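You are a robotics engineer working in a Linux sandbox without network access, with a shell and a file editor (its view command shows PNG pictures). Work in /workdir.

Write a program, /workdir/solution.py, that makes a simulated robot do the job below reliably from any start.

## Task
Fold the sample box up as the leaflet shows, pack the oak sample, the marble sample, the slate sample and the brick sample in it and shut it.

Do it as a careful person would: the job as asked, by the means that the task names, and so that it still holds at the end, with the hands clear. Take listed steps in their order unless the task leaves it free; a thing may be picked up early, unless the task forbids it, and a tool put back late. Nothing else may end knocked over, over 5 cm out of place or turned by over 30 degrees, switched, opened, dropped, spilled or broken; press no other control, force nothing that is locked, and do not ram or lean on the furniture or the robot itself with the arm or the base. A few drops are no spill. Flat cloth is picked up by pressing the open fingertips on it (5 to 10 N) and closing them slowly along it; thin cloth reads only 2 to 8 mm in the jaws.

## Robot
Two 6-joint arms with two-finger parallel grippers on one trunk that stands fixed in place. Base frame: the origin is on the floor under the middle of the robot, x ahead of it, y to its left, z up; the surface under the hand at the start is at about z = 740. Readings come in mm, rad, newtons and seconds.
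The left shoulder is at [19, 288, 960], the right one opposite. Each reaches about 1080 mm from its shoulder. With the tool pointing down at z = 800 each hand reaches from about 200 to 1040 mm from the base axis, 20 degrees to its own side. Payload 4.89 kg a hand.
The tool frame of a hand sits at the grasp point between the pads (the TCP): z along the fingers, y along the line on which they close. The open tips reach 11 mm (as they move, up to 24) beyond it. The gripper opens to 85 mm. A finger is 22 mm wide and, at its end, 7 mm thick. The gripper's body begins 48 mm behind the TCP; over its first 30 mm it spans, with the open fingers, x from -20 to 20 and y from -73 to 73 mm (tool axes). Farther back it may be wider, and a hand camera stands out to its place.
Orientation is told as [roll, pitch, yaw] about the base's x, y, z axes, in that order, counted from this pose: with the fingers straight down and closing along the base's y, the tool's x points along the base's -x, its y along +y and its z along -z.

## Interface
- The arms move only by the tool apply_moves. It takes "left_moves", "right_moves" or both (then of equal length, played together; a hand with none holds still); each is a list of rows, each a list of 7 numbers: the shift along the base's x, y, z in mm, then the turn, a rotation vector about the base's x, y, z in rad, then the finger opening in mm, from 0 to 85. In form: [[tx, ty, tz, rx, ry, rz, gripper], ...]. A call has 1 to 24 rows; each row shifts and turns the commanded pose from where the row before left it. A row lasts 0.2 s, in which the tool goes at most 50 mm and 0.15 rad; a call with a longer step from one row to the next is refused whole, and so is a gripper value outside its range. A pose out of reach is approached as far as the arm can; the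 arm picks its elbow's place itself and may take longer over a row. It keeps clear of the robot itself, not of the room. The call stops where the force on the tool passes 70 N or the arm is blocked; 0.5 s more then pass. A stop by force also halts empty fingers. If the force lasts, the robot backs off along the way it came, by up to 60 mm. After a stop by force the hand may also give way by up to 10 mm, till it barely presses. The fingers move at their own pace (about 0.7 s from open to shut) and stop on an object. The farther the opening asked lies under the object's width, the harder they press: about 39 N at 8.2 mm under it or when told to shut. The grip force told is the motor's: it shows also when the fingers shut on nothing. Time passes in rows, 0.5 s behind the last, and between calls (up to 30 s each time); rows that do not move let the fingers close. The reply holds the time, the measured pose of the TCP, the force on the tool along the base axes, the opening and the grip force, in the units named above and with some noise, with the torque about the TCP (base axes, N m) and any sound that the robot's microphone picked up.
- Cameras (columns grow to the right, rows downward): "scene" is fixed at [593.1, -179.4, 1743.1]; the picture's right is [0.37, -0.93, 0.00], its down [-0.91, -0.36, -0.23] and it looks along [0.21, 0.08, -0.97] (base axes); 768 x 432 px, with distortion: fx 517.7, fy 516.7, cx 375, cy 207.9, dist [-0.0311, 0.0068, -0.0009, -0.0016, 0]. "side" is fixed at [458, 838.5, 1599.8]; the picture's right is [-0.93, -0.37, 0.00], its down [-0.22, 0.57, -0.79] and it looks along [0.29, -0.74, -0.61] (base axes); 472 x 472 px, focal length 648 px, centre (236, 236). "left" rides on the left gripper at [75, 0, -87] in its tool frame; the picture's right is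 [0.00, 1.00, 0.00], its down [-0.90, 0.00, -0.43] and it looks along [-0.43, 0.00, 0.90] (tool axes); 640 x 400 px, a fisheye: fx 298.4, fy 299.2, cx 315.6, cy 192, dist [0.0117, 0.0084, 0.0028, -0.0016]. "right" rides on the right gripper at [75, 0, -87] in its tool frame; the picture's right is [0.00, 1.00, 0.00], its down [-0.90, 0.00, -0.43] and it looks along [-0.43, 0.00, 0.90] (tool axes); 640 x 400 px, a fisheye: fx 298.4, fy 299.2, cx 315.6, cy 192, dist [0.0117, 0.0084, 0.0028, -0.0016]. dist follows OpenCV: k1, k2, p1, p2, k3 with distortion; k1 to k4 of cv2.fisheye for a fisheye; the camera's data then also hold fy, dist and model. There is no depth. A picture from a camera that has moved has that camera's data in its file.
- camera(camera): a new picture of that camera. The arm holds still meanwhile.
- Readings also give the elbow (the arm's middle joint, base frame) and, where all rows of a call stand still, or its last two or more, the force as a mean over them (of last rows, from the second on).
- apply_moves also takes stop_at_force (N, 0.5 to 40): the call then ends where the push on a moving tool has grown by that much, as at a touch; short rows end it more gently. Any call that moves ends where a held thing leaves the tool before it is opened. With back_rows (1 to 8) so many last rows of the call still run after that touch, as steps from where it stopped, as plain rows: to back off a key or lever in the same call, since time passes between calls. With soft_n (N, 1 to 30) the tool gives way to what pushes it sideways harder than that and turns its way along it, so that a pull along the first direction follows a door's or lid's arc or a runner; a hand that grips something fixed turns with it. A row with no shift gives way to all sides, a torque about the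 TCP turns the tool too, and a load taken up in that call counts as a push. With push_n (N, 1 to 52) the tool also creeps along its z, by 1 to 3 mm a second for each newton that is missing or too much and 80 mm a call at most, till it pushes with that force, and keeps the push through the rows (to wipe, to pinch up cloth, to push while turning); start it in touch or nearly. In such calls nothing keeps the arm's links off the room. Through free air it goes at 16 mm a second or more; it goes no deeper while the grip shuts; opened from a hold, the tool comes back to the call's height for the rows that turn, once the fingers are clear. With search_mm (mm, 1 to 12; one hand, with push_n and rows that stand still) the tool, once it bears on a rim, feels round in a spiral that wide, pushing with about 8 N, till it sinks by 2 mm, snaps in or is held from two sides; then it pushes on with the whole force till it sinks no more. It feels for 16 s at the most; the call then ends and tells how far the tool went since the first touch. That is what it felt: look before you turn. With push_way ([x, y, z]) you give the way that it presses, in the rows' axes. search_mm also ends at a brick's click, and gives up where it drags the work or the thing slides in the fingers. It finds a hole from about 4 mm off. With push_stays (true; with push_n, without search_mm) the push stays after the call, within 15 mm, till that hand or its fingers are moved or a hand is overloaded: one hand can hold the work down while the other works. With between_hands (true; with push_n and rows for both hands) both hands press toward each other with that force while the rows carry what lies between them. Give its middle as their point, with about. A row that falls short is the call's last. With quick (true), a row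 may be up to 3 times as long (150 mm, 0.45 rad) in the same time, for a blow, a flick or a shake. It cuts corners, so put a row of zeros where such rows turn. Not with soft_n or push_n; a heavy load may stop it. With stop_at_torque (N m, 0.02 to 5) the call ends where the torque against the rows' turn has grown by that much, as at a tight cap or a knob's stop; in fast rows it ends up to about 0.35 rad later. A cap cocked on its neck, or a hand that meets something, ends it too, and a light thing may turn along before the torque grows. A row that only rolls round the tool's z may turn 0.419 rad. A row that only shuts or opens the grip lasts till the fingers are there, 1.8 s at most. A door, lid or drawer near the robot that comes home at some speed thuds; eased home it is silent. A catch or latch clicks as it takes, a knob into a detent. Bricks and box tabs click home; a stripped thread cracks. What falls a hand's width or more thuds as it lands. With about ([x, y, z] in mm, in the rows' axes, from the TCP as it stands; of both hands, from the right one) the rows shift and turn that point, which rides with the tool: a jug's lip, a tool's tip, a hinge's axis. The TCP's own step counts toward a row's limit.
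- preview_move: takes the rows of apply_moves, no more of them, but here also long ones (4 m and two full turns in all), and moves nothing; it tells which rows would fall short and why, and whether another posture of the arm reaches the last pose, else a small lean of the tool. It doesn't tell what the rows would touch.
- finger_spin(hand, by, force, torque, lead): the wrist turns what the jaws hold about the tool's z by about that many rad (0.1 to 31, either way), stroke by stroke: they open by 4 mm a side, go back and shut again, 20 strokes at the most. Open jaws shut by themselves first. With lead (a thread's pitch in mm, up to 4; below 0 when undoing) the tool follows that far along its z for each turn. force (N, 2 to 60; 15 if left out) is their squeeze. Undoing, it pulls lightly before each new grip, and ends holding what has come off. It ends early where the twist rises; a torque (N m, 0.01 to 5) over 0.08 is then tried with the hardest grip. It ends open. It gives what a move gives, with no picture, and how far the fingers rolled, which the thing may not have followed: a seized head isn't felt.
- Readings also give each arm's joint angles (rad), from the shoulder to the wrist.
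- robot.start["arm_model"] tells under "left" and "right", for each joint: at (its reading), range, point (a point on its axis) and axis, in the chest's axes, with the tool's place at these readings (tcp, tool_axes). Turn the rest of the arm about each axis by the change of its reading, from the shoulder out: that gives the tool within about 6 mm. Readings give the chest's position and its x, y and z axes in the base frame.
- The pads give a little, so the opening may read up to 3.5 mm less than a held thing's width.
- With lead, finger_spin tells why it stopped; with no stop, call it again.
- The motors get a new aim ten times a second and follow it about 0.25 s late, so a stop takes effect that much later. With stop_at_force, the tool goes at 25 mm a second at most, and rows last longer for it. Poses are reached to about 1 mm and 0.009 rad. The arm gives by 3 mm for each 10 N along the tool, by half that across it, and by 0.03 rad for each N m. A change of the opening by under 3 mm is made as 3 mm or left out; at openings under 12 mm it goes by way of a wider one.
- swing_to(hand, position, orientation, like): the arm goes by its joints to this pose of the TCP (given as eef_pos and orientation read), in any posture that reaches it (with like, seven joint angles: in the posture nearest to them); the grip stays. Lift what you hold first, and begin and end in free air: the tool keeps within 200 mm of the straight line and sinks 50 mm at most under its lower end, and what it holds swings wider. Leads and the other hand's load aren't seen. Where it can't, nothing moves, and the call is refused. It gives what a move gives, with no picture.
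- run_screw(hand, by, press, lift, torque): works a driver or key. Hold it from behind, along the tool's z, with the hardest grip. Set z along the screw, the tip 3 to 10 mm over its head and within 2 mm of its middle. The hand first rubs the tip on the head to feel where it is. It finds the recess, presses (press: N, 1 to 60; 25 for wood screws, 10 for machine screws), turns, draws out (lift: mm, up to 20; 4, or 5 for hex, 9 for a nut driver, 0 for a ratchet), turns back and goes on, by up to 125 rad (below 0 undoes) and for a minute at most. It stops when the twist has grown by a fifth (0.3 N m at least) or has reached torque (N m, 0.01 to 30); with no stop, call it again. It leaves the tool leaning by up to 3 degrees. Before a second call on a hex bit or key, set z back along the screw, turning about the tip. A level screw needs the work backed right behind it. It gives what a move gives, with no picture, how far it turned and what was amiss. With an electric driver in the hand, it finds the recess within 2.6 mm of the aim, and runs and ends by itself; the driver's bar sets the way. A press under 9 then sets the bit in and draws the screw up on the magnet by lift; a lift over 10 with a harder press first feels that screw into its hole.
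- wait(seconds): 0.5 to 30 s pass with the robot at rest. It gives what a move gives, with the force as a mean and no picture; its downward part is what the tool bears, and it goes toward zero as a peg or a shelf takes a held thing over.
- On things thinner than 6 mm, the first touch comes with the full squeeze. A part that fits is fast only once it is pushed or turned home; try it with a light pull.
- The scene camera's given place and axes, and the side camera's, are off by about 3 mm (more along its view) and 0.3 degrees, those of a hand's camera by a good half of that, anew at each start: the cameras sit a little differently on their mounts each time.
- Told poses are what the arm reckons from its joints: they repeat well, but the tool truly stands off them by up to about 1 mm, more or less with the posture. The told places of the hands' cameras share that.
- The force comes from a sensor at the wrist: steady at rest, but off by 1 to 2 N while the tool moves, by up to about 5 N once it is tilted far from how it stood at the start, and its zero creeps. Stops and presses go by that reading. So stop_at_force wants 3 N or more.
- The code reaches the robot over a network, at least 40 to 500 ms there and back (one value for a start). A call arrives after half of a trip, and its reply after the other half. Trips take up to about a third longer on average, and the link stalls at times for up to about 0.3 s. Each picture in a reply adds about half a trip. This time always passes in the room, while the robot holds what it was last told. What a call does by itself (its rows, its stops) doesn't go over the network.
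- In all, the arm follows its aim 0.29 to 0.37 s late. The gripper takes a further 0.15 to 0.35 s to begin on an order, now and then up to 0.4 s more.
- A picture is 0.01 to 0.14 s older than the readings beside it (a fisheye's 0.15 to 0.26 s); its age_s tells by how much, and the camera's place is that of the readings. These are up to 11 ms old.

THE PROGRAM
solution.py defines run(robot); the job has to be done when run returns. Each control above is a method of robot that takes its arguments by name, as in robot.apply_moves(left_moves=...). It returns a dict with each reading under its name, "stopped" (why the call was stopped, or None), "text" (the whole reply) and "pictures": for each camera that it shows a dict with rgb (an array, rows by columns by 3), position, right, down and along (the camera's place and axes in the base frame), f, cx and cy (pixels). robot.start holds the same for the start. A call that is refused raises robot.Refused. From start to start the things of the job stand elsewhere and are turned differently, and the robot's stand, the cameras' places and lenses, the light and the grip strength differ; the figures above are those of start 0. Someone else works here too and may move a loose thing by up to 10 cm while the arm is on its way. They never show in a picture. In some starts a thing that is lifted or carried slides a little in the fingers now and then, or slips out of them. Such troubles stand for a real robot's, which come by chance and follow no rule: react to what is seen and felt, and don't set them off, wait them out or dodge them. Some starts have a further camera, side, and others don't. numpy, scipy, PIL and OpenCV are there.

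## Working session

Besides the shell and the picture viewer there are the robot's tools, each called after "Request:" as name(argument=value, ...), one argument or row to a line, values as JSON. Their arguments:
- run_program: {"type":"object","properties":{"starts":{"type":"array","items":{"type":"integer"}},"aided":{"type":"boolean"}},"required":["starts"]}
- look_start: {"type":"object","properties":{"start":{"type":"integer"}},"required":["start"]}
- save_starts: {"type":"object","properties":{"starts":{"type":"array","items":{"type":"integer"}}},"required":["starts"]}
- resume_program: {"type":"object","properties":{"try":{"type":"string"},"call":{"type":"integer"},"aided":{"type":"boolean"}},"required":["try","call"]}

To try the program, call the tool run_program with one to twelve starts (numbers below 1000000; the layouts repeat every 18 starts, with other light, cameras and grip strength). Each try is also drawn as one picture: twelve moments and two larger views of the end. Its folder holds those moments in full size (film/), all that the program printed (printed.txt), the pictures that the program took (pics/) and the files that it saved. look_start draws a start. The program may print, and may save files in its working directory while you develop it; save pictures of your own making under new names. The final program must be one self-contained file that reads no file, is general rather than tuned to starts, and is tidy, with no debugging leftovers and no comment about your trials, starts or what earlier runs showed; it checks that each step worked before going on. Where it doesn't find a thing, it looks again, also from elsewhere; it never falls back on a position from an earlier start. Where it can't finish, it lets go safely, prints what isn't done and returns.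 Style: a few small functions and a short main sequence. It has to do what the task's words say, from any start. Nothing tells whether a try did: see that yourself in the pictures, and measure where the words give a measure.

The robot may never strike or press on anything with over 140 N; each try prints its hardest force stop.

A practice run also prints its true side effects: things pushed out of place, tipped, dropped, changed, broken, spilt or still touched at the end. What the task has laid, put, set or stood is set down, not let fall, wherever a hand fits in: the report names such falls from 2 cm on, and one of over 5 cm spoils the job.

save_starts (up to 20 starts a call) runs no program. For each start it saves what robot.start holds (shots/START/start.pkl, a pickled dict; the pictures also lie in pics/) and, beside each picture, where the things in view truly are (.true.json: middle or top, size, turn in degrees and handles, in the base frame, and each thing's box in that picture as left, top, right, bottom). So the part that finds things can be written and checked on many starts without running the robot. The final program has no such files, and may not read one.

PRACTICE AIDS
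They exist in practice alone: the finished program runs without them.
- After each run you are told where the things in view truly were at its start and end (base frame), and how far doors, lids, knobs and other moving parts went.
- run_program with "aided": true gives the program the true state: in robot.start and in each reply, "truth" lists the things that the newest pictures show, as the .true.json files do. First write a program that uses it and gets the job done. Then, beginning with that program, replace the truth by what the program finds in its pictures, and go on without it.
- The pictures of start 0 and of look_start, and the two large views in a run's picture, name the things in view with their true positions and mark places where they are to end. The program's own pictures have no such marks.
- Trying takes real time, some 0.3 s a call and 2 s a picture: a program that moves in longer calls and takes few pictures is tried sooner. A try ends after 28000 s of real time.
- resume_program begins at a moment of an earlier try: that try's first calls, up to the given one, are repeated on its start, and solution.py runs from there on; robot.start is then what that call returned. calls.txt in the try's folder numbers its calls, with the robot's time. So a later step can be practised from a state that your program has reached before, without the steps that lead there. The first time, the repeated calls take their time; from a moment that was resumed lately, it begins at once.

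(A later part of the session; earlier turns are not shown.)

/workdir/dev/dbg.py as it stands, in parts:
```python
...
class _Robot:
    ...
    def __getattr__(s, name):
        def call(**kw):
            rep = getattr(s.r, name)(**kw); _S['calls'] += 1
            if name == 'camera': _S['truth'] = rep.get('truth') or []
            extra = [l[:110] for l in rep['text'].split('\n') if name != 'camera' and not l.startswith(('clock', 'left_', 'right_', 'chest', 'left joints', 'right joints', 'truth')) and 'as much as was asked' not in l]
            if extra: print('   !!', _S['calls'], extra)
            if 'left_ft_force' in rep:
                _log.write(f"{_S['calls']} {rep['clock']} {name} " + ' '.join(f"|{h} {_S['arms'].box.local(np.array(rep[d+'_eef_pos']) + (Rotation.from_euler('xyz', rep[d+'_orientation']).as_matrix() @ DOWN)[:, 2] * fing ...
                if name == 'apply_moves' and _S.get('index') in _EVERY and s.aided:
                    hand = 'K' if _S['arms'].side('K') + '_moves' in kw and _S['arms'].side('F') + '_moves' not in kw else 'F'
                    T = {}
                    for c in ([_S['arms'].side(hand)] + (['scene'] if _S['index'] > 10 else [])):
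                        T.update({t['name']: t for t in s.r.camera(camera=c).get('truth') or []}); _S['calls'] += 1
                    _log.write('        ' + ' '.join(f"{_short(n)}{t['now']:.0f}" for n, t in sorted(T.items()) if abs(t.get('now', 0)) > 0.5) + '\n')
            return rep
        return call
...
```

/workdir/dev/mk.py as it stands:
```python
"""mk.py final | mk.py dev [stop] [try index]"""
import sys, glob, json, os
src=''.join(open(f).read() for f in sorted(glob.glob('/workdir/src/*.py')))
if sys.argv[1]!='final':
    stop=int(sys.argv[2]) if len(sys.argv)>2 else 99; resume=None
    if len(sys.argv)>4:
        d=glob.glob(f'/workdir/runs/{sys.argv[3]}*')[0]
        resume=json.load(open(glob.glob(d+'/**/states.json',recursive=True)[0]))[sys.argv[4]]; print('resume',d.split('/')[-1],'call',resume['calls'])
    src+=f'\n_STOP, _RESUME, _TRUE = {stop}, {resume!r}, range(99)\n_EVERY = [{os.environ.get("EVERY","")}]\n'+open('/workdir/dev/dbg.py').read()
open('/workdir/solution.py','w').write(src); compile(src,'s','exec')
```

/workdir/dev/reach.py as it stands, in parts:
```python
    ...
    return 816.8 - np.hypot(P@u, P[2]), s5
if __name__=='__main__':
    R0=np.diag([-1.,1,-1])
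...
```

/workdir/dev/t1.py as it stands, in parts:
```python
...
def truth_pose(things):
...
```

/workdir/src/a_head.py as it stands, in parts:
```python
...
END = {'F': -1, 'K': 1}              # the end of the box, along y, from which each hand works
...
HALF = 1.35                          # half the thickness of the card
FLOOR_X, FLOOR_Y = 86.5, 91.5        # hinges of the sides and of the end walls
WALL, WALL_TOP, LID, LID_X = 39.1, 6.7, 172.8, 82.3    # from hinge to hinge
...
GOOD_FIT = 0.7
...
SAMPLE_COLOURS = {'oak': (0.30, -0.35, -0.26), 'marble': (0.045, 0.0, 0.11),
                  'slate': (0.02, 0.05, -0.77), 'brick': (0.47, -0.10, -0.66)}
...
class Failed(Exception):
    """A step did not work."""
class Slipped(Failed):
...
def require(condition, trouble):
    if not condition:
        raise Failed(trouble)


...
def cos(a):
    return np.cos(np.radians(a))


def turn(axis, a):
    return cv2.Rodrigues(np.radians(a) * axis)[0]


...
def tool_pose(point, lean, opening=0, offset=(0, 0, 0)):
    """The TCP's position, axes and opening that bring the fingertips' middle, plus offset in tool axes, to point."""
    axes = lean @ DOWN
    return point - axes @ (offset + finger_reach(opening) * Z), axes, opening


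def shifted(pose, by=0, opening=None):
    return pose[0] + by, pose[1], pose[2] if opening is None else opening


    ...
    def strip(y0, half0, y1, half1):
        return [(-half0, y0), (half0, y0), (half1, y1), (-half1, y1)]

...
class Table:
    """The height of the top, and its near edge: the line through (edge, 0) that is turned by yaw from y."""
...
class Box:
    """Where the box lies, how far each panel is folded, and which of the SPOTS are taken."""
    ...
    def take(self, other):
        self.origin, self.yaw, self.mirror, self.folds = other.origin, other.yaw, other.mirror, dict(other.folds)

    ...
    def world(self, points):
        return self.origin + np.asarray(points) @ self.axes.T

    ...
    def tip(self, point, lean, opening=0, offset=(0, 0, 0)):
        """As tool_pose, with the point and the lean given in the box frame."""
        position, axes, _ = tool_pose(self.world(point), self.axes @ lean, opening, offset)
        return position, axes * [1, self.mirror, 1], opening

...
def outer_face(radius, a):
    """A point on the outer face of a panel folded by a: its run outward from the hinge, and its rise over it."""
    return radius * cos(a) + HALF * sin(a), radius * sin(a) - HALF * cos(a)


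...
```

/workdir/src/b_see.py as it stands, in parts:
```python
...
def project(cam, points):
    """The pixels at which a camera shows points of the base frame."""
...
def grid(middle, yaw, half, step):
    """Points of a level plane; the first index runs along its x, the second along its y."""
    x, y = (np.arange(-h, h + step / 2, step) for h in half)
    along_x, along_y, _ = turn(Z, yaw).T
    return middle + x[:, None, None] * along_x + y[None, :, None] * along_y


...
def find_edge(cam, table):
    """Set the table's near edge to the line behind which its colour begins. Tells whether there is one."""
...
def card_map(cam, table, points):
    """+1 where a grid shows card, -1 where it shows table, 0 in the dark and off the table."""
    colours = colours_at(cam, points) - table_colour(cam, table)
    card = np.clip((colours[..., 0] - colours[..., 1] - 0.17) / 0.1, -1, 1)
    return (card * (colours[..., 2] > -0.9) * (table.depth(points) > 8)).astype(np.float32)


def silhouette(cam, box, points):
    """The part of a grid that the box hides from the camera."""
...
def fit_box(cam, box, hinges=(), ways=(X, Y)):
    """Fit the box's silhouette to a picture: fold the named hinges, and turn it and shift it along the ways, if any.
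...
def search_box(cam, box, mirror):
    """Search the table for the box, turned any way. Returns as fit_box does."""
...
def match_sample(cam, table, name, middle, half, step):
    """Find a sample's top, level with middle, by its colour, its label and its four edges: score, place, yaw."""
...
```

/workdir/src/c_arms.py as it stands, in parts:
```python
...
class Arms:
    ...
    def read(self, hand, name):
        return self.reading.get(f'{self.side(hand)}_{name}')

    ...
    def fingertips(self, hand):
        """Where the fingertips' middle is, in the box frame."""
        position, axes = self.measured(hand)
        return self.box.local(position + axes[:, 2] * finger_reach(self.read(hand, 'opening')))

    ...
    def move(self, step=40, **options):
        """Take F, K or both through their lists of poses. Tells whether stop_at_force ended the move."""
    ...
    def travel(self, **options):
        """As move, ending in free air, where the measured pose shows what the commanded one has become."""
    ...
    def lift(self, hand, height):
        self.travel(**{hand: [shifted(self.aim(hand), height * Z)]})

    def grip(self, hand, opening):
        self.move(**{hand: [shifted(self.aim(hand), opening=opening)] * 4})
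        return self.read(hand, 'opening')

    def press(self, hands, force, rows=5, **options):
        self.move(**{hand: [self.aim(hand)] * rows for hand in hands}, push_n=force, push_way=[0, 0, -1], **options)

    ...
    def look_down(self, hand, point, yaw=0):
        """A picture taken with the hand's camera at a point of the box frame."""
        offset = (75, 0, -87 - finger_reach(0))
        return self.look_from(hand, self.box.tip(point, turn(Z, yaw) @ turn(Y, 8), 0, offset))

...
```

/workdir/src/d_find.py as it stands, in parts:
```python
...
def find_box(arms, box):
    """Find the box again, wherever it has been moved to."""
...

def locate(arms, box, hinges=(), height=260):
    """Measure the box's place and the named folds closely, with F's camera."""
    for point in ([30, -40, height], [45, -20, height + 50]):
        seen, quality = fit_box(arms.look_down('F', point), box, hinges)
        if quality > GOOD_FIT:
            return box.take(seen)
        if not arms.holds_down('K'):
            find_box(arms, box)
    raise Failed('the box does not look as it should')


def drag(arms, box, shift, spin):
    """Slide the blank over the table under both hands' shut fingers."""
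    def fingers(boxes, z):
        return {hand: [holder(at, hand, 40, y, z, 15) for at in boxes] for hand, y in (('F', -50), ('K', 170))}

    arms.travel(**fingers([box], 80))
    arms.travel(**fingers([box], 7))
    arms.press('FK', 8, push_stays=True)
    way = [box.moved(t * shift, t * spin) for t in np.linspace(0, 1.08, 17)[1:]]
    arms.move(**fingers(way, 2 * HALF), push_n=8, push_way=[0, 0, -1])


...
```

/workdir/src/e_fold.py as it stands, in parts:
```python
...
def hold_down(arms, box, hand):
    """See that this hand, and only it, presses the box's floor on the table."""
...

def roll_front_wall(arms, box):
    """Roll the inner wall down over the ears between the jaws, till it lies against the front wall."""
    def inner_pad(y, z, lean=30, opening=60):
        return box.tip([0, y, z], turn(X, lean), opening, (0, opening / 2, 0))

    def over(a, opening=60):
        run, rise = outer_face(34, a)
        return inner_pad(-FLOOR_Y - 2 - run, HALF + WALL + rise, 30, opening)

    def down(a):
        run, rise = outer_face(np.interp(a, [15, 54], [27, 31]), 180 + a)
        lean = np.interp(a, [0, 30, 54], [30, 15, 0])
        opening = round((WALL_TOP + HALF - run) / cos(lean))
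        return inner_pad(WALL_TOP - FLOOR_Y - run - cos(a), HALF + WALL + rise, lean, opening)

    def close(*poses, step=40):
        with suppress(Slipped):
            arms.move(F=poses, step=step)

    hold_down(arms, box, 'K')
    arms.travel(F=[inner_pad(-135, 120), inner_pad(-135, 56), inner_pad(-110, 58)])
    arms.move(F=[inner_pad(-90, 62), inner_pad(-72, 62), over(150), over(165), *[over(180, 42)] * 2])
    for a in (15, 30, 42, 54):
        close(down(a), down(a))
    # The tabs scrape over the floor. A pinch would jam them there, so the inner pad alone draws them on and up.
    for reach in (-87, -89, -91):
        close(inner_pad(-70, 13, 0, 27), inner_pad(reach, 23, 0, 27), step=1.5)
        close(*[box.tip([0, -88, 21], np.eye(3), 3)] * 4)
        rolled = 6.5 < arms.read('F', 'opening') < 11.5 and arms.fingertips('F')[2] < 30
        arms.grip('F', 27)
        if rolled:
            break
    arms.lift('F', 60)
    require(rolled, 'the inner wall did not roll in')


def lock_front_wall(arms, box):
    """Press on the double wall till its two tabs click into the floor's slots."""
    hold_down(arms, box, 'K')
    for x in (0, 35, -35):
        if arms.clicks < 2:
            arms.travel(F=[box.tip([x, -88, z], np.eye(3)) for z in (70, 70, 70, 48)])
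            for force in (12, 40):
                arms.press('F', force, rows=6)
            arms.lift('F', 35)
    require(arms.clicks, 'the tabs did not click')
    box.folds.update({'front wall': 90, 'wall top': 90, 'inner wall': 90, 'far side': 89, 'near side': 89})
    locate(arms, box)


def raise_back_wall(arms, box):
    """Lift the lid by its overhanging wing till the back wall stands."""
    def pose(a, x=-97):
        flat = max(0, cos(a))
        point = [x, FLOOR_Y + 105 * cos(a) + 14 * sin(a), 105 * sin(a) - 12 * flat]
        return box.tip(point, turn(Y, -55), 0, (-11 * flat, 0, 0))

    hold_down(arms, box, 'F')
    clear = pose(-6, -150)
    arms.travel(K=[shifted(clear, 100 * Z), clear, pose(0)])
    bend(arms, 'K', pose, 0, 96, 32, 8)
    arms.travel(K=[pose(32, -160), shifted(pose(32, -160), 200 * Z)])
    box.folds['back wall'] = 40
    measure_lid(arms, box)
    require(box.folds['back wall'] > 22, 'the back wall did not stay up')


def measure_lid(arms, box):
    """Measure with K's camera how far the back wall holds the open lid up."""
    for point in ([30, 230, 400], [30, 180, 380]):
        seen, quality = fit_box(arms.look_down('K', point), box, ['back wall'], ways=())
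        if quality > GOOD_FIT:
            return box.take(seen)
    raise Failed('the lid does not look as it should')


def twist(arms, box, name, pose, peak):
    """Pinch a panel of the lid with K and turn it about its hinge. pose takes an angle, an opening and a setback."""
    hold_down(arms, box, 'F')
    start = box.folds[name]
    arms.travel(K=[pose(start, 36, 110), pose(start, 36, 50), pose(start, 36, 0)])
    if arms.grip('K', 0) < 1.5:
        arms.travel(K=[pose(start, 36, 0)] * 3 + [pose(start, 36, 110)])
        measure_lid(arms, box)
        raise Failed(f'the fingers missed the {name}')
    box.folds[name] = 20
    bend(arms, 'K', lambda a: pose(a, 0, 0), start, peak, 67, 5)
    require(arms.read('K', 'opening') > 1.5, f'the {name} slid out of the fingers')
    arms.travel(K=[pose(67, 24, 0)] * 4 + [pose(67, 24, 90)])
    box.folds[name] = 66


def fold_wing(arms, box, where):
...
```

```bash
cd /workdir; python3 - <<'E'
p='src/e_fold.py'; s=open(p).read()
i=s.index("def roll_front_wall"); j=s.index("def lock_front_wall")
s=s[:i]+'''def roll_front_wall(arms, box):
    """Roll the inner wall down over the ears between the jaws, till it lies against the front wall."""
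    def inner_pad(y, z, lean=30, opening=60):
        return box.tip([0, y, z], turn(X, lean), opening, (0, opening / 2, 0))

    def down(a, out):
        run, rise = outer_face(30, 180 + a)
        lean = np.interp(a, [0, 30, 60], [30, 15, 0])
        opening = round((WALL_TOP + HALF - run + 1) / cos(lean))
        return inner_pad(WALL_TOP - FLOOR_Y - run - out, HALF + WALL + rise + 1, lean, opening)

    def pinch(lean, width):
        return shifted(box.tip([0, -92, 14], turn(X, lean), width, (0, -width / 2, 0)), opening=3)

    def close(*poses, step=40):
        with suppress(Slipped):
            arms.move(F=poses, step=step)

    hold_down(arms, box, 'K')
    arms.travel(F=[inner_pad(-135, 120), inner_pad(-135, 56), inner_pad(-110, 58)])
    arms.move(F=[inner_pad(-90, 62), inner_pad(-72, 62), inner_pad(-66, 58), inner_pad(-62, 50), *[down(0, 7)] * 2])
    for a, out in ((15, 7), (30, 7), (42, 7), (54, 5), (62, 1)):
        close(down(a, out), down(a, out))
    # The tabs scrape over the floor, so the inner pad has to lift the inner wall as it pushes: the hand rocks.
    for _ in range(5):
        close(*[pinch(0, 20)] * 4)
        close(pinch(6, 18), pinch(13, 15), step=0.8)
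        close(pinch(0, 10), step=1)
        rolled = 6.5 < arms.read('F', 'opening') < 11 and arms.fingertips('F')[2] < 30
        if rolled:
            arms.grip('F', 7)
            arms.press('F', 35, rows=8)
            break
        arms.grip('F', round(arms.read('F', 'opening') + 3))
    arms.grip('F', 27)
    arms.lift('F', 70)
    require(rolled, 'the inner wall did not roll in')


'''+s[j:]
open(p,'w').write(s)
p='dev/dbg.py'; s=open(p).read()
s=s.replace("for n, t in sorted(T.items()) if abs(t.get('now', 0)) > 0.5) + '\\n')","for n, t in sorted(T.items()) if abs(t.get('now', 0)) > 0.5 and not ('ear' in n and 'back' in n or 'side' in n and 'inside' not in n and 85 < t['now'] < 92)) + '\\n')")
open(p,'w').write(s)
E
cat > dev/mv.sh <<'E'
#!/bin/bash
# compact view of moves.txt: mv.sh run [F|K|B]
f=$(ls -d /workdir/runs/$1*)/moves.txt
case ${2:-F} in F) sed -E 's/\|K [^]]*\] F[^]]*\] g[0-9.]*//' $f;; K) sed -E 's/\|F [^]]*\] F[^]]*\] g[0-9.]*//' $f;; *) cat $f;; esac | sed -E 's/ [0-9.]+ apply_moves//; s/ +/ /g; s/\[ /[/g' | awk '/^ /{printf "%s", $0; next}{printf "\n%s", substr($0,1,170)}END{print ""}'
E
chmod +x dev/mv.sh; EVERY=7,8 python3 dev/mk.py dev 9 028 7
```

```text
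resume 028_start6 call 89
```

Request:
resume_program(
  try="028_start6",
  call=89,
  aided=true,
)

```text
start 6: the program ran to its end; ended at 251 s after 33 calls; force stops 0; side effects: sample box is still touched; picture: runs/031_start6/film.png
truly, at the start (base frame, mm): sample box middle [766.0, -4.0, 741.0], turned 6.0 degrees; oak sample middle [1008.0, 133.0, 753.0], turned -87.0 degrees; sample box inside top [765.0, -3.0, 743.0], turned 6.0 degrees; marble sample middle [1008.0, 54.0, 753.0], turned -94.0 degrees; slate sample middle [1008.0, -25.0, 753.0], turned -92.0 degrees; brick sample middle [1008.0, -104.0, 753.0], turned -85.0 degrees; sample box left lid wing middle [646.0, 204.0, 741.0], turned to 0.0 degrees (shut 90.0, open 0.0); sample box left back ear middle [649.0, 95.0, 741.0], turned to 0.0 degrees (shut 90.0, open 0.0); sample box left front ear middle [672.0, -127.0, 741.0], turned to 0.0 degrees (shut 90.0, open 0.0); sample box lid middle [743.0, 212.0, 741.0], turned to 0.0 degrees (shut 90.0, open 0.0); sample box lid flap middle [732.0, 313.0, 741.0], turned to 0.0 degrees (shut 90.0, open 0.0); sample box inner wall middle [782.0, -160.0, 741.0], turned to 0.0 degrees (shut 90.0, open 0.0); sample box wall top middle [780.0, -138.0, 741.0], turned to 0.0 degrees (shut 90.0, open 0.0); sample box back wall middle [754.0, 106.0, 741.0], turned to -0.0 degrees (shut 90.0, open 0.0); sample box front wall middle [777.0, -115.0, 741.0], turned to -0.0 degrees (shut 90.0, open 0.0); sample box left side middle [660.0, -15.0, 741.0], turned to 0.0 degrees (shut 90.0, open 0.0)
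truly, at the end (base frame, mm): sample box middle [697.0, -77.0, 741.0], turned 1.0 degrees; oak sample middle [1008.0, 133.0, 753.0], turned -87.0 degrees; sample box inside top [697.0, -75.0, 743.0], turned 1.0 degrees; marble sample middle [1008.0, 54.0, 753.0], turned -94.0 degrees; slate sample middle [1008.0, -25.0, 753.0], turned -92.0 degrees; brick sample middle [1008.0, -104.0, 753.0], turned -85.0 degrees; sample box back wall middle [695.0, 35.0, 741.0], turned to 0.0 degrees (shut 90.0, open 0.0); sample box right side middle [784.0, -75.0, 761.0], turned to 88.4 degrees (shut 90.0, open 0.0); sample box right back ear middle [787.0, 35.0, 761.0], turned to -12.6 degrees (shut 90.0, open 0.0); sample box left side middle [610.0, -78.0, 761.0], turned to 89.1 degrees (shut 90.0, open 0.0); sample box left back ear middle [601.0, 31.0, 761.0], turned to -21.0 degrees (shut 90.0, open 0.0); sample box inner wall middle [698.0, -161.0, 762.0], turned to 97.6 degrees (shut 90.0, open 0.0); sample box wall top middle [698.0, -165.0, 781.0], turned to 81.2 degrees (shut 90.0, open 0.0); sample box front wall middle [698.0, -168.0, 761.0], turned to 89.3 degrees (shut 90.0, open 0.0); sample box right front ear middle [761.0, -164.0, 762.0], turned to 89.5 degrees (shut 90.0, open 0.0); sample box left front ear middle [636.0, -166.0, 761.0], turned to 89.5 degrees (shut 90.0, open 0.0)
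truly, parts that move: sample box left lid wing turns from 90 (shut) to 0 (open) degrees: 0 at the start, 0 to 0 on the way, 0 at the end; sample box left back ear turns from 90 (shut) to 0 (open) degrees: 0 at the start, -21 to 0 on the way, -21 at the end; sample box left front ear turns from 90 (shut) to 0 (open) degrees: 0 at the start, 0 to 92.4 on the way, 89.5 at the end; sample box lid turns from 90 (shut) to 0 (open) degrees: 0 at the start, 0 to 0 on the way, 0 at the end; sample box lid flap turns from 90 (shut) to 0 (open) degrees: 0 at the start, 0 to 0 on the way, 0 at the end; sample box inner wall turns from 90 (shut) to 0 (open) degrees: 0 at the start, 0 to 109 on the way, 97.6 at the end; sample box wall top turns from 90 (shut) to 0 (open) degrees: 0 at the start, 0 to 97.8 on the way, 81.2 at the end; sample box back wall turns from 90 (shut) to 0 (open) degrees: -0 at the start, -0 to -0 on the way, 0 at the end
[7] roll the inner wall in #89 t218
   !! 112 ['heard: click, click']
     true [696.8 -76.4   0.8] fw89 in98 Lbe-21 Lfe90 Ls89 Rbe-13 Rfe90 Rs88 top81
[8] lock the front wall #118 t247
   fit#121 q0.82 [697.4 -78.3   0.6]  err [ 0.6 -1.7 -0.2]
     true [696.8 -76.6   0.8] fw89 in98 Lbe-21 Lfe90 Ls89 Rbe-13 Rfe90 Rs88 top81
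The box is folded, packed and shut.
```

```bash
cd /workdir; dev/mv.sh 031 | head -50
```

```text
[7] roll the inner wall in
90 |F [0.3 -136.1 43.1] F[-1. -0.7 1.2] g60.0  fw57 in12 Lfe86 Rfe85 Rs85 top39
92 |F [0.7 -81.5 33. ] F[-1.4 0.1 5.3] g45.1  fw86 in20 Lfe90 Rfe92 Rs85 top71
94 |F [0.8 -80.8 29.5] F[-0.9 0.6 5.7] g42.8  fw87 in24 Lfe92 Rfe94 top80
96 |F [0.8 -81.5 25.4] F[-0.5 4.1 5.3] g37.6  fw86 in26 Lfe89 Rfe89 top94
98 |F [0.8 -82.8 22.6] F[-0.7 3.1 6. ] g34.0  fw87 in35 Lfe90 Rfe90 top96
100 |F [1.1 -83. 20.2] F[-0.6 4.6 4.5] g28.8  fw88 in45 Lfe89 Rfe89 top98
102 |F [1.1 -80.5 18.2] F[0.2 2.4 5.1] g24.4  fw88 in48 Lfe89 Rfe89 top98
104 |F [0.9 -82.5 17.1] F[0.4 -4.7 6.7] g17.6  fw89 in74 Lfe90 Rfe90 top86
106 |F [0.8 -84.5 18.2] F[-2.9 2. 4.5] g13.2  fw89 in106 Lfe90 Rfe89 top66
108 |F [0.6 -86.6 16.9] F[-2.1 -0.2 6.2] g9.2  fw90 in109 Lfe90 Rfe90 top71
110 |F [0.6 -86.6 16.9] F[1.2 -0.5 1.9] g9.2  fw90 in109 Lfe90 Rfe90 top71
112 |F [2.3 -86.4 8.4] F[-3.6 -0.6 26.5] g9.2 ['heard: click, click'] fw90 in99 Lfe90 Rfe90 top81
114 |F [2.7 -86.8 8.6] F[-1.2 0. 0.7] g27.1  fw89 in98 Lfe90 Rfe90 top81
116 |F [0.8 -86.2 66.3] F[-0.3 0.1 0.3] g27.1  fw89 in98 Lfe90 Rfe90 top81
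[8] lock the front wall
119 |F [89.2 -40.6 139.6] F[-0.5 0. 0.1] g0.0  fw89 in98 Lfe90 Rfe90 top81
```

```bash
cd /workdir; python3 - <<'E'
p='src/e_fold.py'; s=open(p).read()
s=s.replace("""        if rolled:
            arms.grip('F', 7)
            arms.press('F', 35, rows=8)
            break
""","""        if rolled:
            break
""")
i=s.index("def lock_front_wall"); j=s.index("def raise_back_wall")
s=s[:i]+'''def lock_front_wall(arms, box):
    """Pinch the double wall and push down till its tabs click into the floor's slots, then press it home."""
    def fingers(z, opening):
        return box.tip([0, -88, z], np.eye(3), opening)

    hold_down(arms, box, 'K')
    arms.travel(F=[fingers(70, 34), fingers(24, 34)])
    arms.grip('F', 7)
    with suppress(Slipped):
        arms.press('F', 35, rows=8)
    arms.grip('F', 27)
    arms.travel(F=[fingers(70, 27), *[fingers(70, 0)] * 3, fingers(48, 0)])
    for force in (12, 40):
        arms.press('F', force, rows=6)
    arms.lift('F', 50)
    require(arms.clicks, 'the tabs did not click')
    box.folds.update({'front wall': 90, 'wall top': 90, 'inner wall': 90, 'far side': 89, 'near side': 89})
    locate(arms, box)


'''+s[j:]
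open(p,'w').write(s)
E
python3 dev/mk.py dev 15 028 7
```

```text
resume 028_start6 call 89
```

Request:
resume_program(
  try="028_start6",
  call=89,
  aided=true,
)

```text
start 6: the program ran to its end; ended at 405 s after 78 calls; force stops 0; side effects: sample box is still touched; picture: runs/032_start6/film.png
truly, at the start (base frame, mm): sample box middle [766.0, -4.0, 741.0], turned 6.0 degrees; oak sample middle [1008.0, 133.0, 753.0], turned -87.0 degrees; sample box inside top [765.0, -3.0, 743.0], turned 6.0 degrees; marble sample middle [1008.0, 54.0, 753.0], turned -94.0 degrees; slate sample middle [1008.0, -25.0, 753.0], turned -92.0 degrees; brick sample middle [1008.0, -104.0, 753.0], turned -85.0 degrees; sample box left lid wing middle [646.0, 204.0, 741.0], turned to 0.0 degrees (shut 90.0, open 0.0); sample box left back ear middle [649.0, 95.0, 741.0], turned to 0.0 degrees (shut 90.0, open 0.0); sample box left front ear middle [672.0, -127.0, 741.0], turned to 0.0 degrees (shut 90.0, open 0.0); sample box lid middle [743.0, 212.0, 741.0], turned to 0.0 degrees (shut 90.0, open 0.0); sample box lid flap middle [732.0, 313.0, 741.0], turned to 0.0 degrees (shut 90.0, open 0.0); sample box inner wall middle [782.0, -160.0, 741.0], turned to 0.0 degrees (shut 90.0, open 0.0); sample box wall top middle [780.0, -138.0, 741.0], turned to 0.0 degrees (shut 90.0, open 0.0); sample box back wall middle [754.0, 106.0, 741.0], turned to -0.0 degrees (shut 90.0, open 0.0); sample box front wall middle [777.0, -115.0, 741.0], turned to -0.0 degrees (shut 90.0, open 0.0); sample box left side middle [660.0, -15.0, 741.0], turned to 0.0 degrees (shut 90.0, open 0.0)
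truly, at the end (base frame, mm): sample box middle [700.0, -76.0, 741.0], turned 1.0 degrees; oak sample middle [1008.0, 133.0, 753.0], turned -87.0 degrees; sample box inside top [700.0, -74.0, 743.0], turned 1.0 degrees; marble sample middle [1008.0, 54.0, 753.0], turned -94.0 degrees; slate sample middle [1008.0, -25.0, 753.0], turned -92.0 degrees; brick sample middle [1008.0, -104.0, 753.0], turned -85.0 degrees; sample box inner wall middle [701.0, -161.0, 762.0], turned to 91.6 degrees (shut 90.0, open 0.0); sample box wall top middle [701.0, -164.0, 781.0], turned to 87.3 degrees (shut 90.0, open 0.0); sample box front wall middle [701.0, -168.0, 761.0], turned to 89.2 degrees (shut 90.0, open 0.0); sample box right front ear middle [764.0, -163.0, 761.0], turned to 89.5 degrees (shut 90.0, open 0.0); sample box left front ear middle [638.0, -165.0, 761.0], turned to 89.5 degrees (shut 90.0, open 0.0); sample box right side middle [787.0, -75.0, 761.0], turned to 88.7 degrees (shut 90.0, open 0.0); sample box left side middle [613.0, -77.0, 761.0], turned to 88.9 degrees (shut 90.0, open 0.0); sample box lid flap middle [696.0, 170.0, 897.0], turned to 64.2 degrees (shut 90.0, open 0.0); sample box right back ear middle [763.0, 14.0, 761.0], turned to 88.1 degrees (shut 90.0, open 0.0); sample box left back ear middle [634.0, 12.0, 761.0], turned to 89.2 degrees (shut 90.0, open 0.0)
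truly, parts that move: sample box left lid wing turns from 90 (shut) to 0 (open) degrees: 0 at the start, 0 to 114.1 on the way, 66.8 at the end; sample box left back ear turns from 90 (shut) to 0 (open) degrees: 0 at the start, -21 to 155.7 on the way, 89.2 at the end; sample box left front ear turns from 90 (shut) to 0 (open) degrees: 0 at the start, 0 to 92.4 on the way, 89.5 at the end; sample box lid turns from 90 (shut) to 0 (open) degrees: 0 at the start, -2.7 to 9.9 on the way, 0.2 at the end; sample box lid flap turns from 90 (shut) to 0 (open) degrees: 0 at the start, 0 to 111.1 on the way, 64.2 at the end; sample box inner wall turns from 90 (shut) to 0 (open) degrees: 0 at the start, 0 to 109.2 on the way, 91.6 at the end; sample box wall top turns from 90 (shut) to 0 (open) degrees: 0 at the start, 0 to 97.8 on the way, 87.3 at the end; sample box back wall turns from 90 (shut) to 0 (open) degrees: -0 at the start, -0 to 41.3 on the way, 41.3 at the end
[7] roll the inner wall in #89 t218
     true [697.  -76.4   0.8] fw90 in103 Lbe-21 Lfe90 Ls89 Rbe-13 Rfe90 Rs88 top76
[8] lock the front wall #102 t239
   !! 105 ['heard: click, click']
   fit#112 q0.82 [696.8 -78.7   0.6]  err [-0.2 -2.1 -0.2]
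     true [697.  -76.6   0.8] fw89 in92 Lbe-21 Lfe90 Ls89 Rbe-13 Rfe90 Rs89 top87
[9] fold the far back ear #113 t258
   push 0.5
     true [697.8 -76.4   0.8] fw89 in92 Lfe90 Ls89 Rbe88 Rfe90 Rs89 top87
[10] fold the near back ear #124 t285
   push 1.4
     true [698.2 -76.2   0.6] fw89 in92 Lbe89 Lfe90 Ls89 Rfe90 Rs89 top87
[11] raise the back wall #131 t302
   push 1.4
   fit#139 q0.75 [696.8 -78.7   0.6]  err [-2.  -2.3  0.1] bw40
     true [699.  -76.4   0.5] bw41 fw89 in92 Lbe89 Lfe90 Ls89 Rbe88 Rfe90 Rs89 top87
[12] fold the near wing #140 t327
   push 3.4
     true [698.6 -75.4   0.9] fw89 in92 Lbe89 Lfe90 Ls89 Rbe88 Rfe90 Rs89 top87
[13] fold the far wing #149 t353
   push 1.4
     true [699.3 -75.4   1. ] fw89 in92 Lbe89 Lfe90 Ls89 Rbe88 Rfe90 Rs89 top87
[14] fold the flap #158 t379
   push 7.9
     true [699.7 -76.1   0.7] fw89 in92 Lbe89 Lfe90 Ls89 flap64 Rbe88 Rfe90 Rs89 top87
The box is folded, packed and shut.
```

```bash
cd /workdir; dev/mv.sh 032 B | sed -n '20,100p' | cut -c1-130; ls runs/032_start6/pics | grep png
```

```text
107 |F [-0.9 -89.4 41.9] F[-4.7 -2.2 19.1] g0.0 |K [9.1 45.5 4. ] F[1.1 0.4 28.5] g0.0 
108 |F [-0.9 -89.3 42.1] F[-1.8 -1.2 10.8] g0.0 |K [9.2 45.5 4. ] F[0.5 0.5 29. ] g0.0 
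109 |F [-0.8 -88.5 41.3] F[-9.6 -0.3 39.9] g0.0 |K [9.2 45.4 4.1] F[1. -0.6 29.6] g0.0 
110 |F [-1.8 -89.6 73.2] F[-0.9 -0.4 0.7] g0.0 |K [9.1 45.4 4. ] F[-0.7 0.2 31.2] g0.0 
111 |F [89. -40.3 139.2] F[-1.3 0.6 0.8] g0.0 |K [9.1 45.4 4.1] F[-0.9 0. 29.8] g0.0 
[9] fold the far back ear
114 |F [6.1 -30.8 18.9] F[-1.1 -0.2 1.5] g0.0 |K [10.1 45.4 4.1] F[-1. -0.4 30.1] g0.0 
115 |F [4.7 -30.5 7.7] F[-3. -2.1 5.8] g0.0 |K [10.1 45.4 4.1] F[-0.1 -0.6 29. ] g0.0 
116 |F [4.9 -30.6 7. ] F[-9.1 -0.8 31.2] g0.0 |K [10.1 45.4 4.1] F[1. -0.5 28.5] g0.0 
117 |F [4.9 -30.6 7.1] F[-9.9 -0.8 30.7] g0.0 |K [7.3 45.8 68.7] F[-0.4 0.4 0.6] g0.0 
118 |F [5. -30.6 7. ] F[-9.7 -0.6 30.6] g0.0 |K [124.2 101.8 13.9] F[-0.7 -0.6 0.1] g0.0 
119 |F [5.2 -30.6 7.1] F[-9.4 -0.7 30.3] g0.0 |K [57.5 61. 14. ] F[-0.8 0.4 0.8] g0.0 
120 279.2 wait |F [5.4 -30.6 7.1] F[-9.1 -0.7 30. ] g0.0 |K [57.6 61.3 14. ] F[-0.6 0.3 0.6] g0.0 
121 |F [5.2 -30.5 6.8] F[-9.4 -0.8 29.9] g0.0 |K [64. 118.9 14.2] F[-0.8 0. 0.8] g0.0 
122 283.8 wait |F [5.4 -30.5 6.8] F[-9.4 -0.8 29.9] g0.0 |K [63.8 118.7 14.2] F[-0.7 -0.4 0.8] g0.0 
123 |F [5.3 -30.4 6.8] F[-8.7 -0.6 29.3] g0.0 |K [64.1 118.7 70.2] F[-0.4 -0.7 -0.6] g0.0 
[10] fold the near back ear
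125 |F [5.4 -30.4 6.8] F[-8.9 -0.5 30.7] g0.0 |K [-123.4 101. 14. ] F[-0.4 -1.1 0.8] g0.0 
126 |F [5.6 -30.4 6.8] F[-8.5 -0. 29.5] g0.0 |K [-57.7 61.4 13.8] F[0.6 0.1 -0.3] g0.0 
127 296.4 wait |F [5.7 -30.4 6.8] F[-8.4 -0.3 30.1] g0.0 |K [-57.7 61.4 13.8] F[0.8 -0.4 0. ] g0.0 
128 |F [5.8 -30.4 6.8] F[-8.1 -0.7 29.3] g0.0 |K [-63.1 118.3 13.4] F[0.1 -0.2 0.6] g0.0 
129 301.0 wait |F [5.8 -30.4 6.8] F[-7.8 -0.4 29.6] g0.0 |K [-63.2 118.1 13.7] F[-0.1 0. 0.9] g0.0 
130 |F [6.2 -30.3 6.9] F[-7.4 -0.6 29.3] g0.0 |K [-63.6 118.6 70.4] F[-0.1 0. -0.3] g0.0 
[11] raise the back wall
132 |F [6.2 -30.3 6.9] F[-7.6 -0.4 29.9] g0.0 |K [-103.1 195.9 -21.7] F[-3.3 1.4 -1.2] g0.0 
133 |F [6.6 -30.2 6.9] F[-6.7 0.4 29.2] g0.0 |K [-97.4 93.8 104. ] F[-1.6 4. -0.7] g0.0 
134 317.4 wait |F [6.7 -30.3 6.9] F[-6.1 -0.4 29.4] g0.0 |K [-97.6 93.8 103.8] F[-1.8 3.7 -0.4] g0.0 
135 |F [6.7 -30.3 6.9] F[-6.7 -0.2 30.1] g0.0 |K [-102.9 186.8 37. ] F[-2.9 2.6 -0.8] g0.0 
136 321.4 wait |F [6.7 -30.3 6.9] F[-6.2 0.1 29.3] g0.0 |K [-102.9 186.7 37.3] F[-2.8 2.6 -0.7] g0.0 
137 |F [6.7 -30.4 7.1] F[-5.7 -0.5 28.7] g0.0 |K [-165.7 187.5 237.6] F[-2.5 2. -0.9] g0.0 
138 |F [6.7 -30.4 7.1] F[-5.9 -0. 29.1] g0.0 |K [88.5 229.2 278.2] F[-0.5 -1.6 -0.6] g0.0 
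[12] fold the near wing
141 |F [6.9 -30.3 7. ] F[-6.6 -0. 30.9] g0.0 |K [-102.8 224.6 114.9] F[-1.4 2.4 2.9] g36.0 
142 |F [6.9 -30.4 7.1] F[-5.6 -0.9 28.7] g0.0 |K [-102. 224.4 113.4] F[-1.3 2.7 3.2] g2.9 
143 |F [6.5 -29.7 6.8] F[-6.4 0.6 29.8] g0.0 |K [-76.8 211.4 128.8] F[2.6 -3.5 -1.7] g3.1 
144 |F [6.5 -29.7 6.8] F[-6.6 1.2 29.9] g0.0 |K [-73.9 212. 128. ] F[4.1 -4.5 -0.2] g3.1 
145 345.1 wait |F [6.5 -29.6 6.9] F[-6.4 1.1 29.5] g0.0 |K [-74.1 212.1 127.9] F[3.1 -4.2 -0.6] g3.1 
146 |F [6.9 -29.4 6.9] F[-5.2 1.6 28.3] g0.0 |K [-90.4 212.6 128.1] F[0.9 -2.1 0. ] g2.9 
147 350.0 wait |F [7. -29.4 6.9] F[-5.3 1.6 28.9] g0.0 |K [-90.4 212.6 128.1] F[1.1 -2.1 0. ] g2.9 
148 |F [7. -29.5 6.9] F[-4.4 2.2 27.7] g0.0 |K [-103.1 259.9 205.2] F[-1.4 0.8 1.6] g24.0 
[13] fold the far wing
150 |F [7. -29.5 6.8] F[-5. 2.9 30.9] g0.0 |K [102.5 223.9 114.8] F[1.5 1.6 2.4] g36.0 
151 |F [7.1 -29.5 6.8] F[-5.3 2.3 30.9] g0.0 |K [102.8 223.9 114.1] F[2.4 2.3 3.4] g2.9 
152 |F [7.5 -29.8 7.1] F[-4.6 2.4 31.1] g0.0 |K [77.8 211. 128.4] F[2. -1.3 -1.5] g3.1 
153 |F [7.5 -29.8 7.1] F[-4.2 2.6 30.9] g0.0 |K [75.2 211.7 127.7] F[-1.1 -1.3 -2. ] g3.1 
154 371.3 wait |F [7.6 -29.8 7.1] F[-4. 2.4 30.5] g0.0 |K [75.5 211.8 127.6] F[-0.2 -1. -1.2] g3.1 
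155 |F [7.5 -29.7 7.1] F[-4.4 2.7 30.8] g0.0 |K [90.7 211.9 127.9] F[-2.4 -1.4 -1. ] g2.9 
156 376.1 wait |F [7.6 -29.7 7.1] F[-4. 3. 30.6] g0.0 |K [90.9 212. 127.8] F[-1.6 -1.5 -1.1] g2.9 
157 |F [7.7 -29.7 7.1] F[-4. 2.3 30.8] g0.0 |K [102.7 258.8 205.1] F[-0.9 0.3 1.7] g24.0 
[14] fold the flap
159 |F [7.7 -29.8 7.1] F[-3.7 3.2 30. ] g0.0 |K [0.9 262.4 147.3] F[0.2 1.9 2.3] g36.0 
160 |F [7.8 -29.8 7.1] F[-4. 2.7 30.3] g0.0 |K [0.9 261.6 145.9] F[-0.2 1.3 2.5] g3.1 
161 |F [7.8 -29.7 7.2] F[-3.7 2.9 30.7] g0.0 |K [0.8 244.4 150.3] F[-1.5 7.2 3.7] g2.9 
162 |F [7.8 -29.8 7.2] F[-3.1 2.5 30.1] g0.0 |K [0.9 244.4 148.5] F[-0.1 8.7 3.3] g2.9 
163 397.4 wait |F [7.8 -30.1 7.2] F[-2.6 1.8 29.6] g0.0 |K [1.4 244.1 148.5] F[0.3 7.6 1.9] g2.9 
164 |F [7.8 -30.2 7.1] F[-3.4 0.8 30.3] g0.0 |K [1.5 249.4 151.8] F[1.4 -0.1 -0.5] g3.1 
165 402.2 wait |F [7.8 -30.3 7.1] F[-3.8 1. 30.8] g0.0 |K [1.3 249.6 151.5] F[2.7 1.2 1. ] g3.1 
166 |F [7.9 -30.3 7.1] F[-3.4 2. 30.2] g0.0 |K [0.6 222. 237.1] F[-0. -1. -2.] g24.0 
119_right.png
133_right.png
145_right.png
146_right.png
159_left.png
167_left.png
176_left.png
177_left.png
187_left.png
198_left.png
208_left.png
```

```bash
cd /workdir; cat > dev/fv.py <<'E'
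"""fv.py run state_index picture [hinge=angle ...] : show a fit"""
import sys, json, glob; sys.path.insert(0,'/workdir/dev')
import vis
exec(open('/workdir/src/a_head.py').read()+open('/workdir/src/b_see.py').read())
np.set_printoptions(precision=1, suppress=True)
def state(run, index):
    d=glob.glob(f'/workdir/runs/{run}*')[0]; r=json.load(open(d+'/states.json'))[str(index)]
    table=Table(); table.z,table.edge,table.yaw=r['table']; b=Box(table); b.origin,b.yaw,b.mirror=np.array(r['origin']),r['yaw'],r['mirror']; b.folds.update(r['folds']); b.taken=r['taken']
    def load(f):
        cam=vis.load(f'{d}/pics/{f}.png'); cam['axes']=np.array([cam['right'], cam['down'], cam['along']]); name=f.split('_')[1]
        cam['position']=cam['position']+np.array(r['shifts'].get(name,[0,0,0]))@cam['axes']; cam['full']=cam['rgb']; cam['rgb']=cam['rgb'].copy()
        if name!='scene': cam['rgb'][int(cam['cy'])+25:]=0
        return cam
    return b, load
def show(cam, s):
    pts=grid(s.world([0,80,0]),s.yaw,(230,400),1); card=card_map(cam,s.table,pts); m=silhouette(cam,s,pts)
    im=cv2.remap(cam['full'],project(cam,pts),None,cv2.INTER_LINEAR); e=cv2.morphologyEx(m,cv2.MORPH_GRADIENT,np.ones((2,2)))>0
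    c=np.uint8(np.dstack([127+127*card]*3)); im[e]=(255,0,255); c[e]=(255,0,255)
    return np.hstack([im[::-1,::-1][:360],c[::-1,::-1][:360]])[...,::-1]
if __name__=='__main__':
    b,load=state(*sys.argv[1:3]); cam=load(sys.argv[3]); H=[]
    for a in sys.argv[4:]:
        n,v=a.split('='); n=n.replace('_',' '); b.folds[n.strip('?')]=float(v); H+=[n.strip('?')]*n.endswith('?')
    for ways in ((),(X,Y)):
        if H or ways:
            s,q=fit_box(cam,b,H,ways); print(len(ways),s.origin,round(s.yaw,1),[round(s.folds[h],1) for h in H],round(q,2))
    cv2.imwrite('/workdir/v/ov.png',show(cam,s))
E
python3 dev/fv.py 032 12 176_left back_wall?=40
```

```text
0 [696.8 -78.7 739.7] 0.6 [np.float64(40.4)] 0.75
2 [698.7 -76.6 739.7] 0.3 [np.float64(41.3)] 0.89
```

View /workdir/v/ov.png

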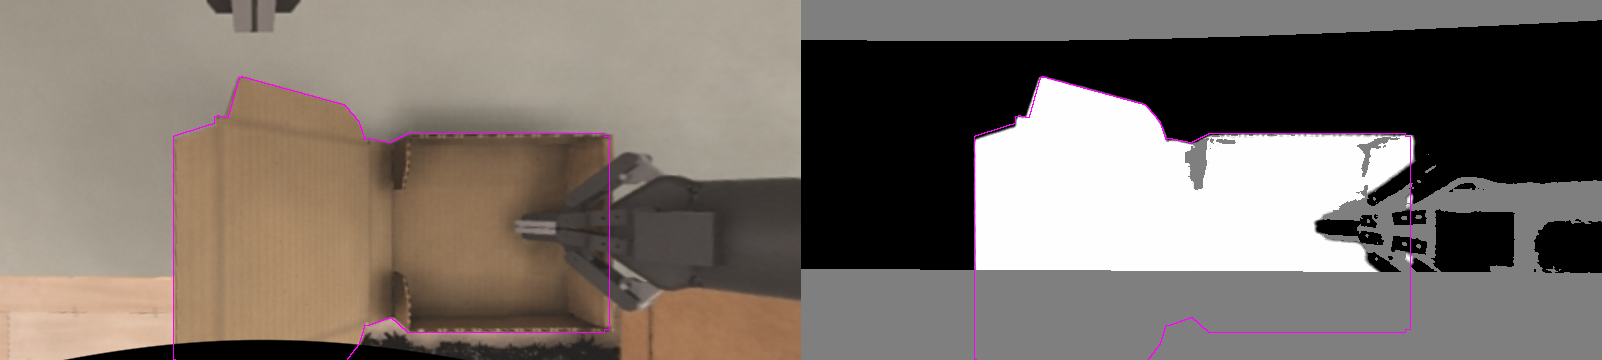

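```bash
cd /workdir; python3 - <<'E'
p='src/d_find.py'; s=open(p).read()
i=s.index("def locate("); j=s.index("def drag(")
s=s[:i]+'''def locate(arms, box, hinges=(), hand='F', height=260):
    """Measure the box's place and the named folds closely, with a hand's camera."""
    y = -40 if hand == 'F' else 230
    for point in ([30, y, height], [40, y - 40 * END[hand], height + 15]):
        seen, quality = fit_box(arms.look_down(hand, point), box, hinges)
        if quality > GOOD_FIT:
            return box.take(seen)
        if not any(map(arms.holds_down, END)):
            find_box(arms, box)
    raise Failed('the box does not look as it should')


'''+s[j:]
open(p,'w').write(s)
p='src/e_fold.py'; s=open(p).read()
i=s.index("def measure_lid"); j=s.index("def twist")
s=s[:i]+s[j:]
s=s.replace("""    measure_lid(arms, box)
    require(box.folds['back wall'] > 22""","""    locate(arms, box, ['back wall'], 'K', 385)
    require(box.folds['back wall'] > 22""")
s=s.replace("""        measure_lid(arms, box)
        raise Failed(f'the fingers missed""","""        locate(arms, box, ['back wall'], 'K', 385)
        raise Failed(f'the fingers missed""")
s=s.replace("""    box.folds[name] = 66
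""","""    box.folds[name] = 66
    locate(arms, box, ['back wall'], 'K', 385)
""")
s=s.replace("""    arms.travel(F=[fingers(70, 27), *[fingers(70, 0)] * 3, fingers(48, 0)])
""","""    arms.travel(F=[fingers(70, 27), *[fingers(70, 0)] * 3])
    arms.travel(F=[fingers(48, 0)])
""")
open(p,'w').write(s)
E
cat > dev/t3.py <<'E'
import sys, json, pickle, glob, time; sys.path.insert(0,'dev')
from t1 import truth_pose
import vis
exec(open('src/a_head.py').read()+open('src/b_see.py').read())
np.set_printoptions(precision=1, suppress=True)
for s in range(18):
    st=pickle.load(open(f'shots/{s}/start.pkl','rb')); cam=st['pictures']['scene']
    th=sum([json.load(open(f))['things'] for f in glob.glob(f'shots/{s}/pics/*.true.json')],[])
    T={t['name']:t for t in th}
    tp=truth_pose(th); tp[2]=(tp[2]+90)%180-90
    table=Table(); find_edge(cam,table); t1=time.time()
    b,q=max((search_box(cam,Box(table),m) for m in (1,-1)),key=lambda f:f[1]); t2=time.time()
    out=f'{s} q{q:.2f}'
    for n in SAMPLE_COLOURS:
        sc,p,yaw=match_sample(cam,table,n,table.point(195,0,21),(200,420),3); t=T[n+' sample']
        c2=dict(cam); c2['rgb']=cam['rgb'].copy(); uv=project(cam,p[None,None])[0,0]; cv2.circle(c2['rgb'],tuple(np.int32(uv)),15,(120,120,120),-1)
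        sc2,p2,_=match_sample(c2,table,n,table.point(195,0,21),(200,420),3)
        out+=f" |{n[:2]} {sc:.2f} {(p[:2]-t['centre'][:2]-(b.origin[:2]-tp[:2])).round().astype(int)} {(yaw-t['yaw']+45)%90-45:.0f} ({sc2:.2f})"
    print(out, f't {t2-t1:.1f} {(time.time()-t2)/8:.1f}')
table=Table()
for f in ('204_right','214_right','224_right','234_right'):
    cam=vis.load(f'runs/024_start0/pics/{f}.png'); out=f
    for n,c,a in (('brick',(948,-255),5),('slate',(949,-176),-2),('marble',(950,-97),-4),('oak',(950,-18),3)):
        sc,p,yaw=match_sample(cam,table,n,np.array([*c,761.]),(30,30),1); out+=f' |{n[:2]} {sc:.2f} {p[:2]-c} {yaw-a}'
    print(out)
cam=vis.load(f'runs/024_start0/pics/243_scene.png')
for n in SAMPLE_COLOURS: print(n, match_sample(cam,table,n,table.point(195,0,21),(200,420),3), match_sample(cam,table,n,table.point(305,0,21),(95,400),3))
E
python3 dev/t3.py
```

```text
0 q0.97 |oa 0.57 [-5  1] 0 (0.01) |ma 0.92 [-4  2] 7 (0.24) |sl 0.26 [-4 -4] 5 (0.14) |br 0.61 [-3  0] -2 (0.00) t 1.1 1.3
1 q0.96 |oa 0.61 [-3  1] 0 (0.01) |ma 0.91 [-2 -1] 7 (0.22) |sl 0.27 [-4 -6] -7 (0.12) |br 0.51 [-3  1] 4 (0.00) t 0.9 1.1
2 q0.90 |oa 0.49 [-2  1] 6 (0.02) |ma 0.84 [ 2 -1] 1 (0.33) |sl 0.32 [-1 -3] 5 (0.21) |br 0.36 [-3 -3] -2 (0.00) t 1.1 1.2
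3 q0.89 |oa 0.54 [-2  3] 1 (0.01) |ma 0.93 [-1  1] -4 (0.22) |sl 0.40 [ 0 -2] 6 (0.17) |br 0.45 [ 1 -1] -1 (0.00) t 0.8 1.2
4 q0.95 |oa 0.57 [-4  0] 0 (0.02) |ma 0.82 [-3  1] 7 (0.27) |sl 0.28 [-1 -4] 5 (0.12) |br 0.43 [-3 -1] 4 (0.00) t 0.8 1.3
5 q0.92 |oa 0.58 [-3  1] 0 (0.02) |ma 0.91 [-2  1] 1 (0.34) |sl 0.23 [-5 -7] -7 (0.13) |br 0.51 [-2  1] -2 (0.00) t 1.1 1.3
6 q0.96 |oa 0.61 [-3  0] 0 (0.01) |ma 0.87 [1 1] 1 (0.38) |sl 0.25 [0 0] -7 (0.16) |br 0.68 [-2 -1] -2 (0.00) t 0.9 1.1
7 q0.96 |oa 0.52 [-3  1] 0 (0.02) |ma 0.86 [-1  0] 1 (0.25) |sl 0.32 [-2  0] -1 (0.16) |br 0.50 [-3  0] -2 (0.00) t 1.1 1.2
8 q0.94 |oa 0.52 [-5  0] -2 (0.02) |ma 0.88 [-3  1] 5 (0.23) |sl 0.28 [-283 -291] -9 (0.28) |br 0.55 [-3  0] 2 (0.00) t 0.8 1.3
9 q0.97 |oa 0.54 [-5 -1] 0 (0.01) |ma 0.84 [0 0] 7 (0.23) |sl 0.31 [-1 -1] -1 (0.20) |br 0.60 [-4 -1] 4 (0.00) t 0.9 1.3
10 q0.95 |oa 0.72 [-2  1] 0 (0.01) |ma 0.91 [-2 -1] 1 (0.40) |sl 0.25 [-3 -6] -1 (0.15) |br 0.59 [-2 -3] -2 (0.00) t 0.9 1.3
11 q0.93 |oa 0.51 [4 1] 1 (0.01) |ma 0.94 [-4  0] 2 (0.24) |sl 0.19 [ 1 -4] -6 (0.17) |br 0.37 [1 1] -1 (0.00) t 1.0 1.3
12 q0.92 |oa 0.50 [-3  3] 0 (0.02) |ma 0.84 [1 1] 7 (0.21) |sl 0.32 [-2  0] -7 (0.18) |br 0.39 [-2  0] 4 (0.00) t 0.9 1.3
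13 q0.96 |oa 0.51 [-2 -2] 0 (0.01) |ma 0.87 [-2 -3] 1 (0.30) |sl 0.38 [-3 -2] -1 (0.12) |br 0.54 [-4 -2] -2 (0.00) t 1.0 1.2
14 q0.84 |oa 0.54 [-5 -1] 0 (0.01) |ma 0.90 [-4  1] 1 (0.22) |sl 0.32 [-3 -2] 5 (0.14) |br 0.49 [-5  1] 4 (0.00) t 1.0 1.2
15 q0.94 |oa 0.55 [-2 -2] 1 (0.01) |ma 0.86 [-1  1] 2 (0.23) |sl 0.31 [-1 -3] 6 (0.19) |br 0.49 [-4 -1] 5 (0.00) t 0.9 1.2
16 q0.97 |oa 0.69 [-3 -2] 0 (0.01) |ma 0.92 [-3 -3] 1 (0.23) |sl 0.26 [-4  3] 5 (0.18) |br 0.64 [-5 -1] 4 (0.00) t 0.9 1.2
17 q0.94 |oa 0.61 [-3 -1] 0 (0.01) |ma 0.86 [-2 -3] 7 (0.26) |sl 0.25 [-1  1] -7 (0.14) |br 0.66 [-2 -4] -2 (0.00) t 0.8 1.2
204_right |br 0.90 [-2.3 -1.6] 0 |sl 0.52 [-2.6 -3.3] -1 |ma 1.00 [-2.8 -4.2] -1 |oa 0.63 [-3.3 -5.5] -2
214_right |br 0.00 [  4.9 -14.1] -12 |sl 0.52 [-2.5 -1.3] -1 |ma 0.93 [-2.7 -3.2] -1 |oa 0.60 [-3.2 -3.6] 0
224_right |br 0.00 [ 0.4 -7.4] -6 |sl 0.07 [-12.9  29.8] -3 |ma 0.87 [-2.5 -1.3] 1 |oa 0.76 [-3.3 -2.6] 0
234_right |br 0.00 [0.1 3.9] 18 |sl 0.02 [-16.  -21.7] 3 |ma 0.05 [-17.2  14.9] 3 |oa 0.87 [-3.3 -1.6] 0
oak (np.float32(0.4717831), array([619.9, -45.4, 761. ]), 3) (np.float32(0.0054844287), array([ 999.8, -216. ,  761. ]), 9)
marble (np.float32(0.8926374), array([ 620.4, -111.5,  761. ]), 3) (np.float32(0.17161252), array([999.9,  20.2, 761. ]), 21)
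slate (np.float32(0.62532735), array([675.3, -45. , 761. ]), -3) (np.float32(0.02897744), array([940.8,  -2. , 761. ]), -3)
brick (np.float32(0.5314518), array([ 674.8, -111.1,  761. ]), -3) (np.float32(0.00016760021), array([ 999.8, -216. ,  761. ]), 9)
```

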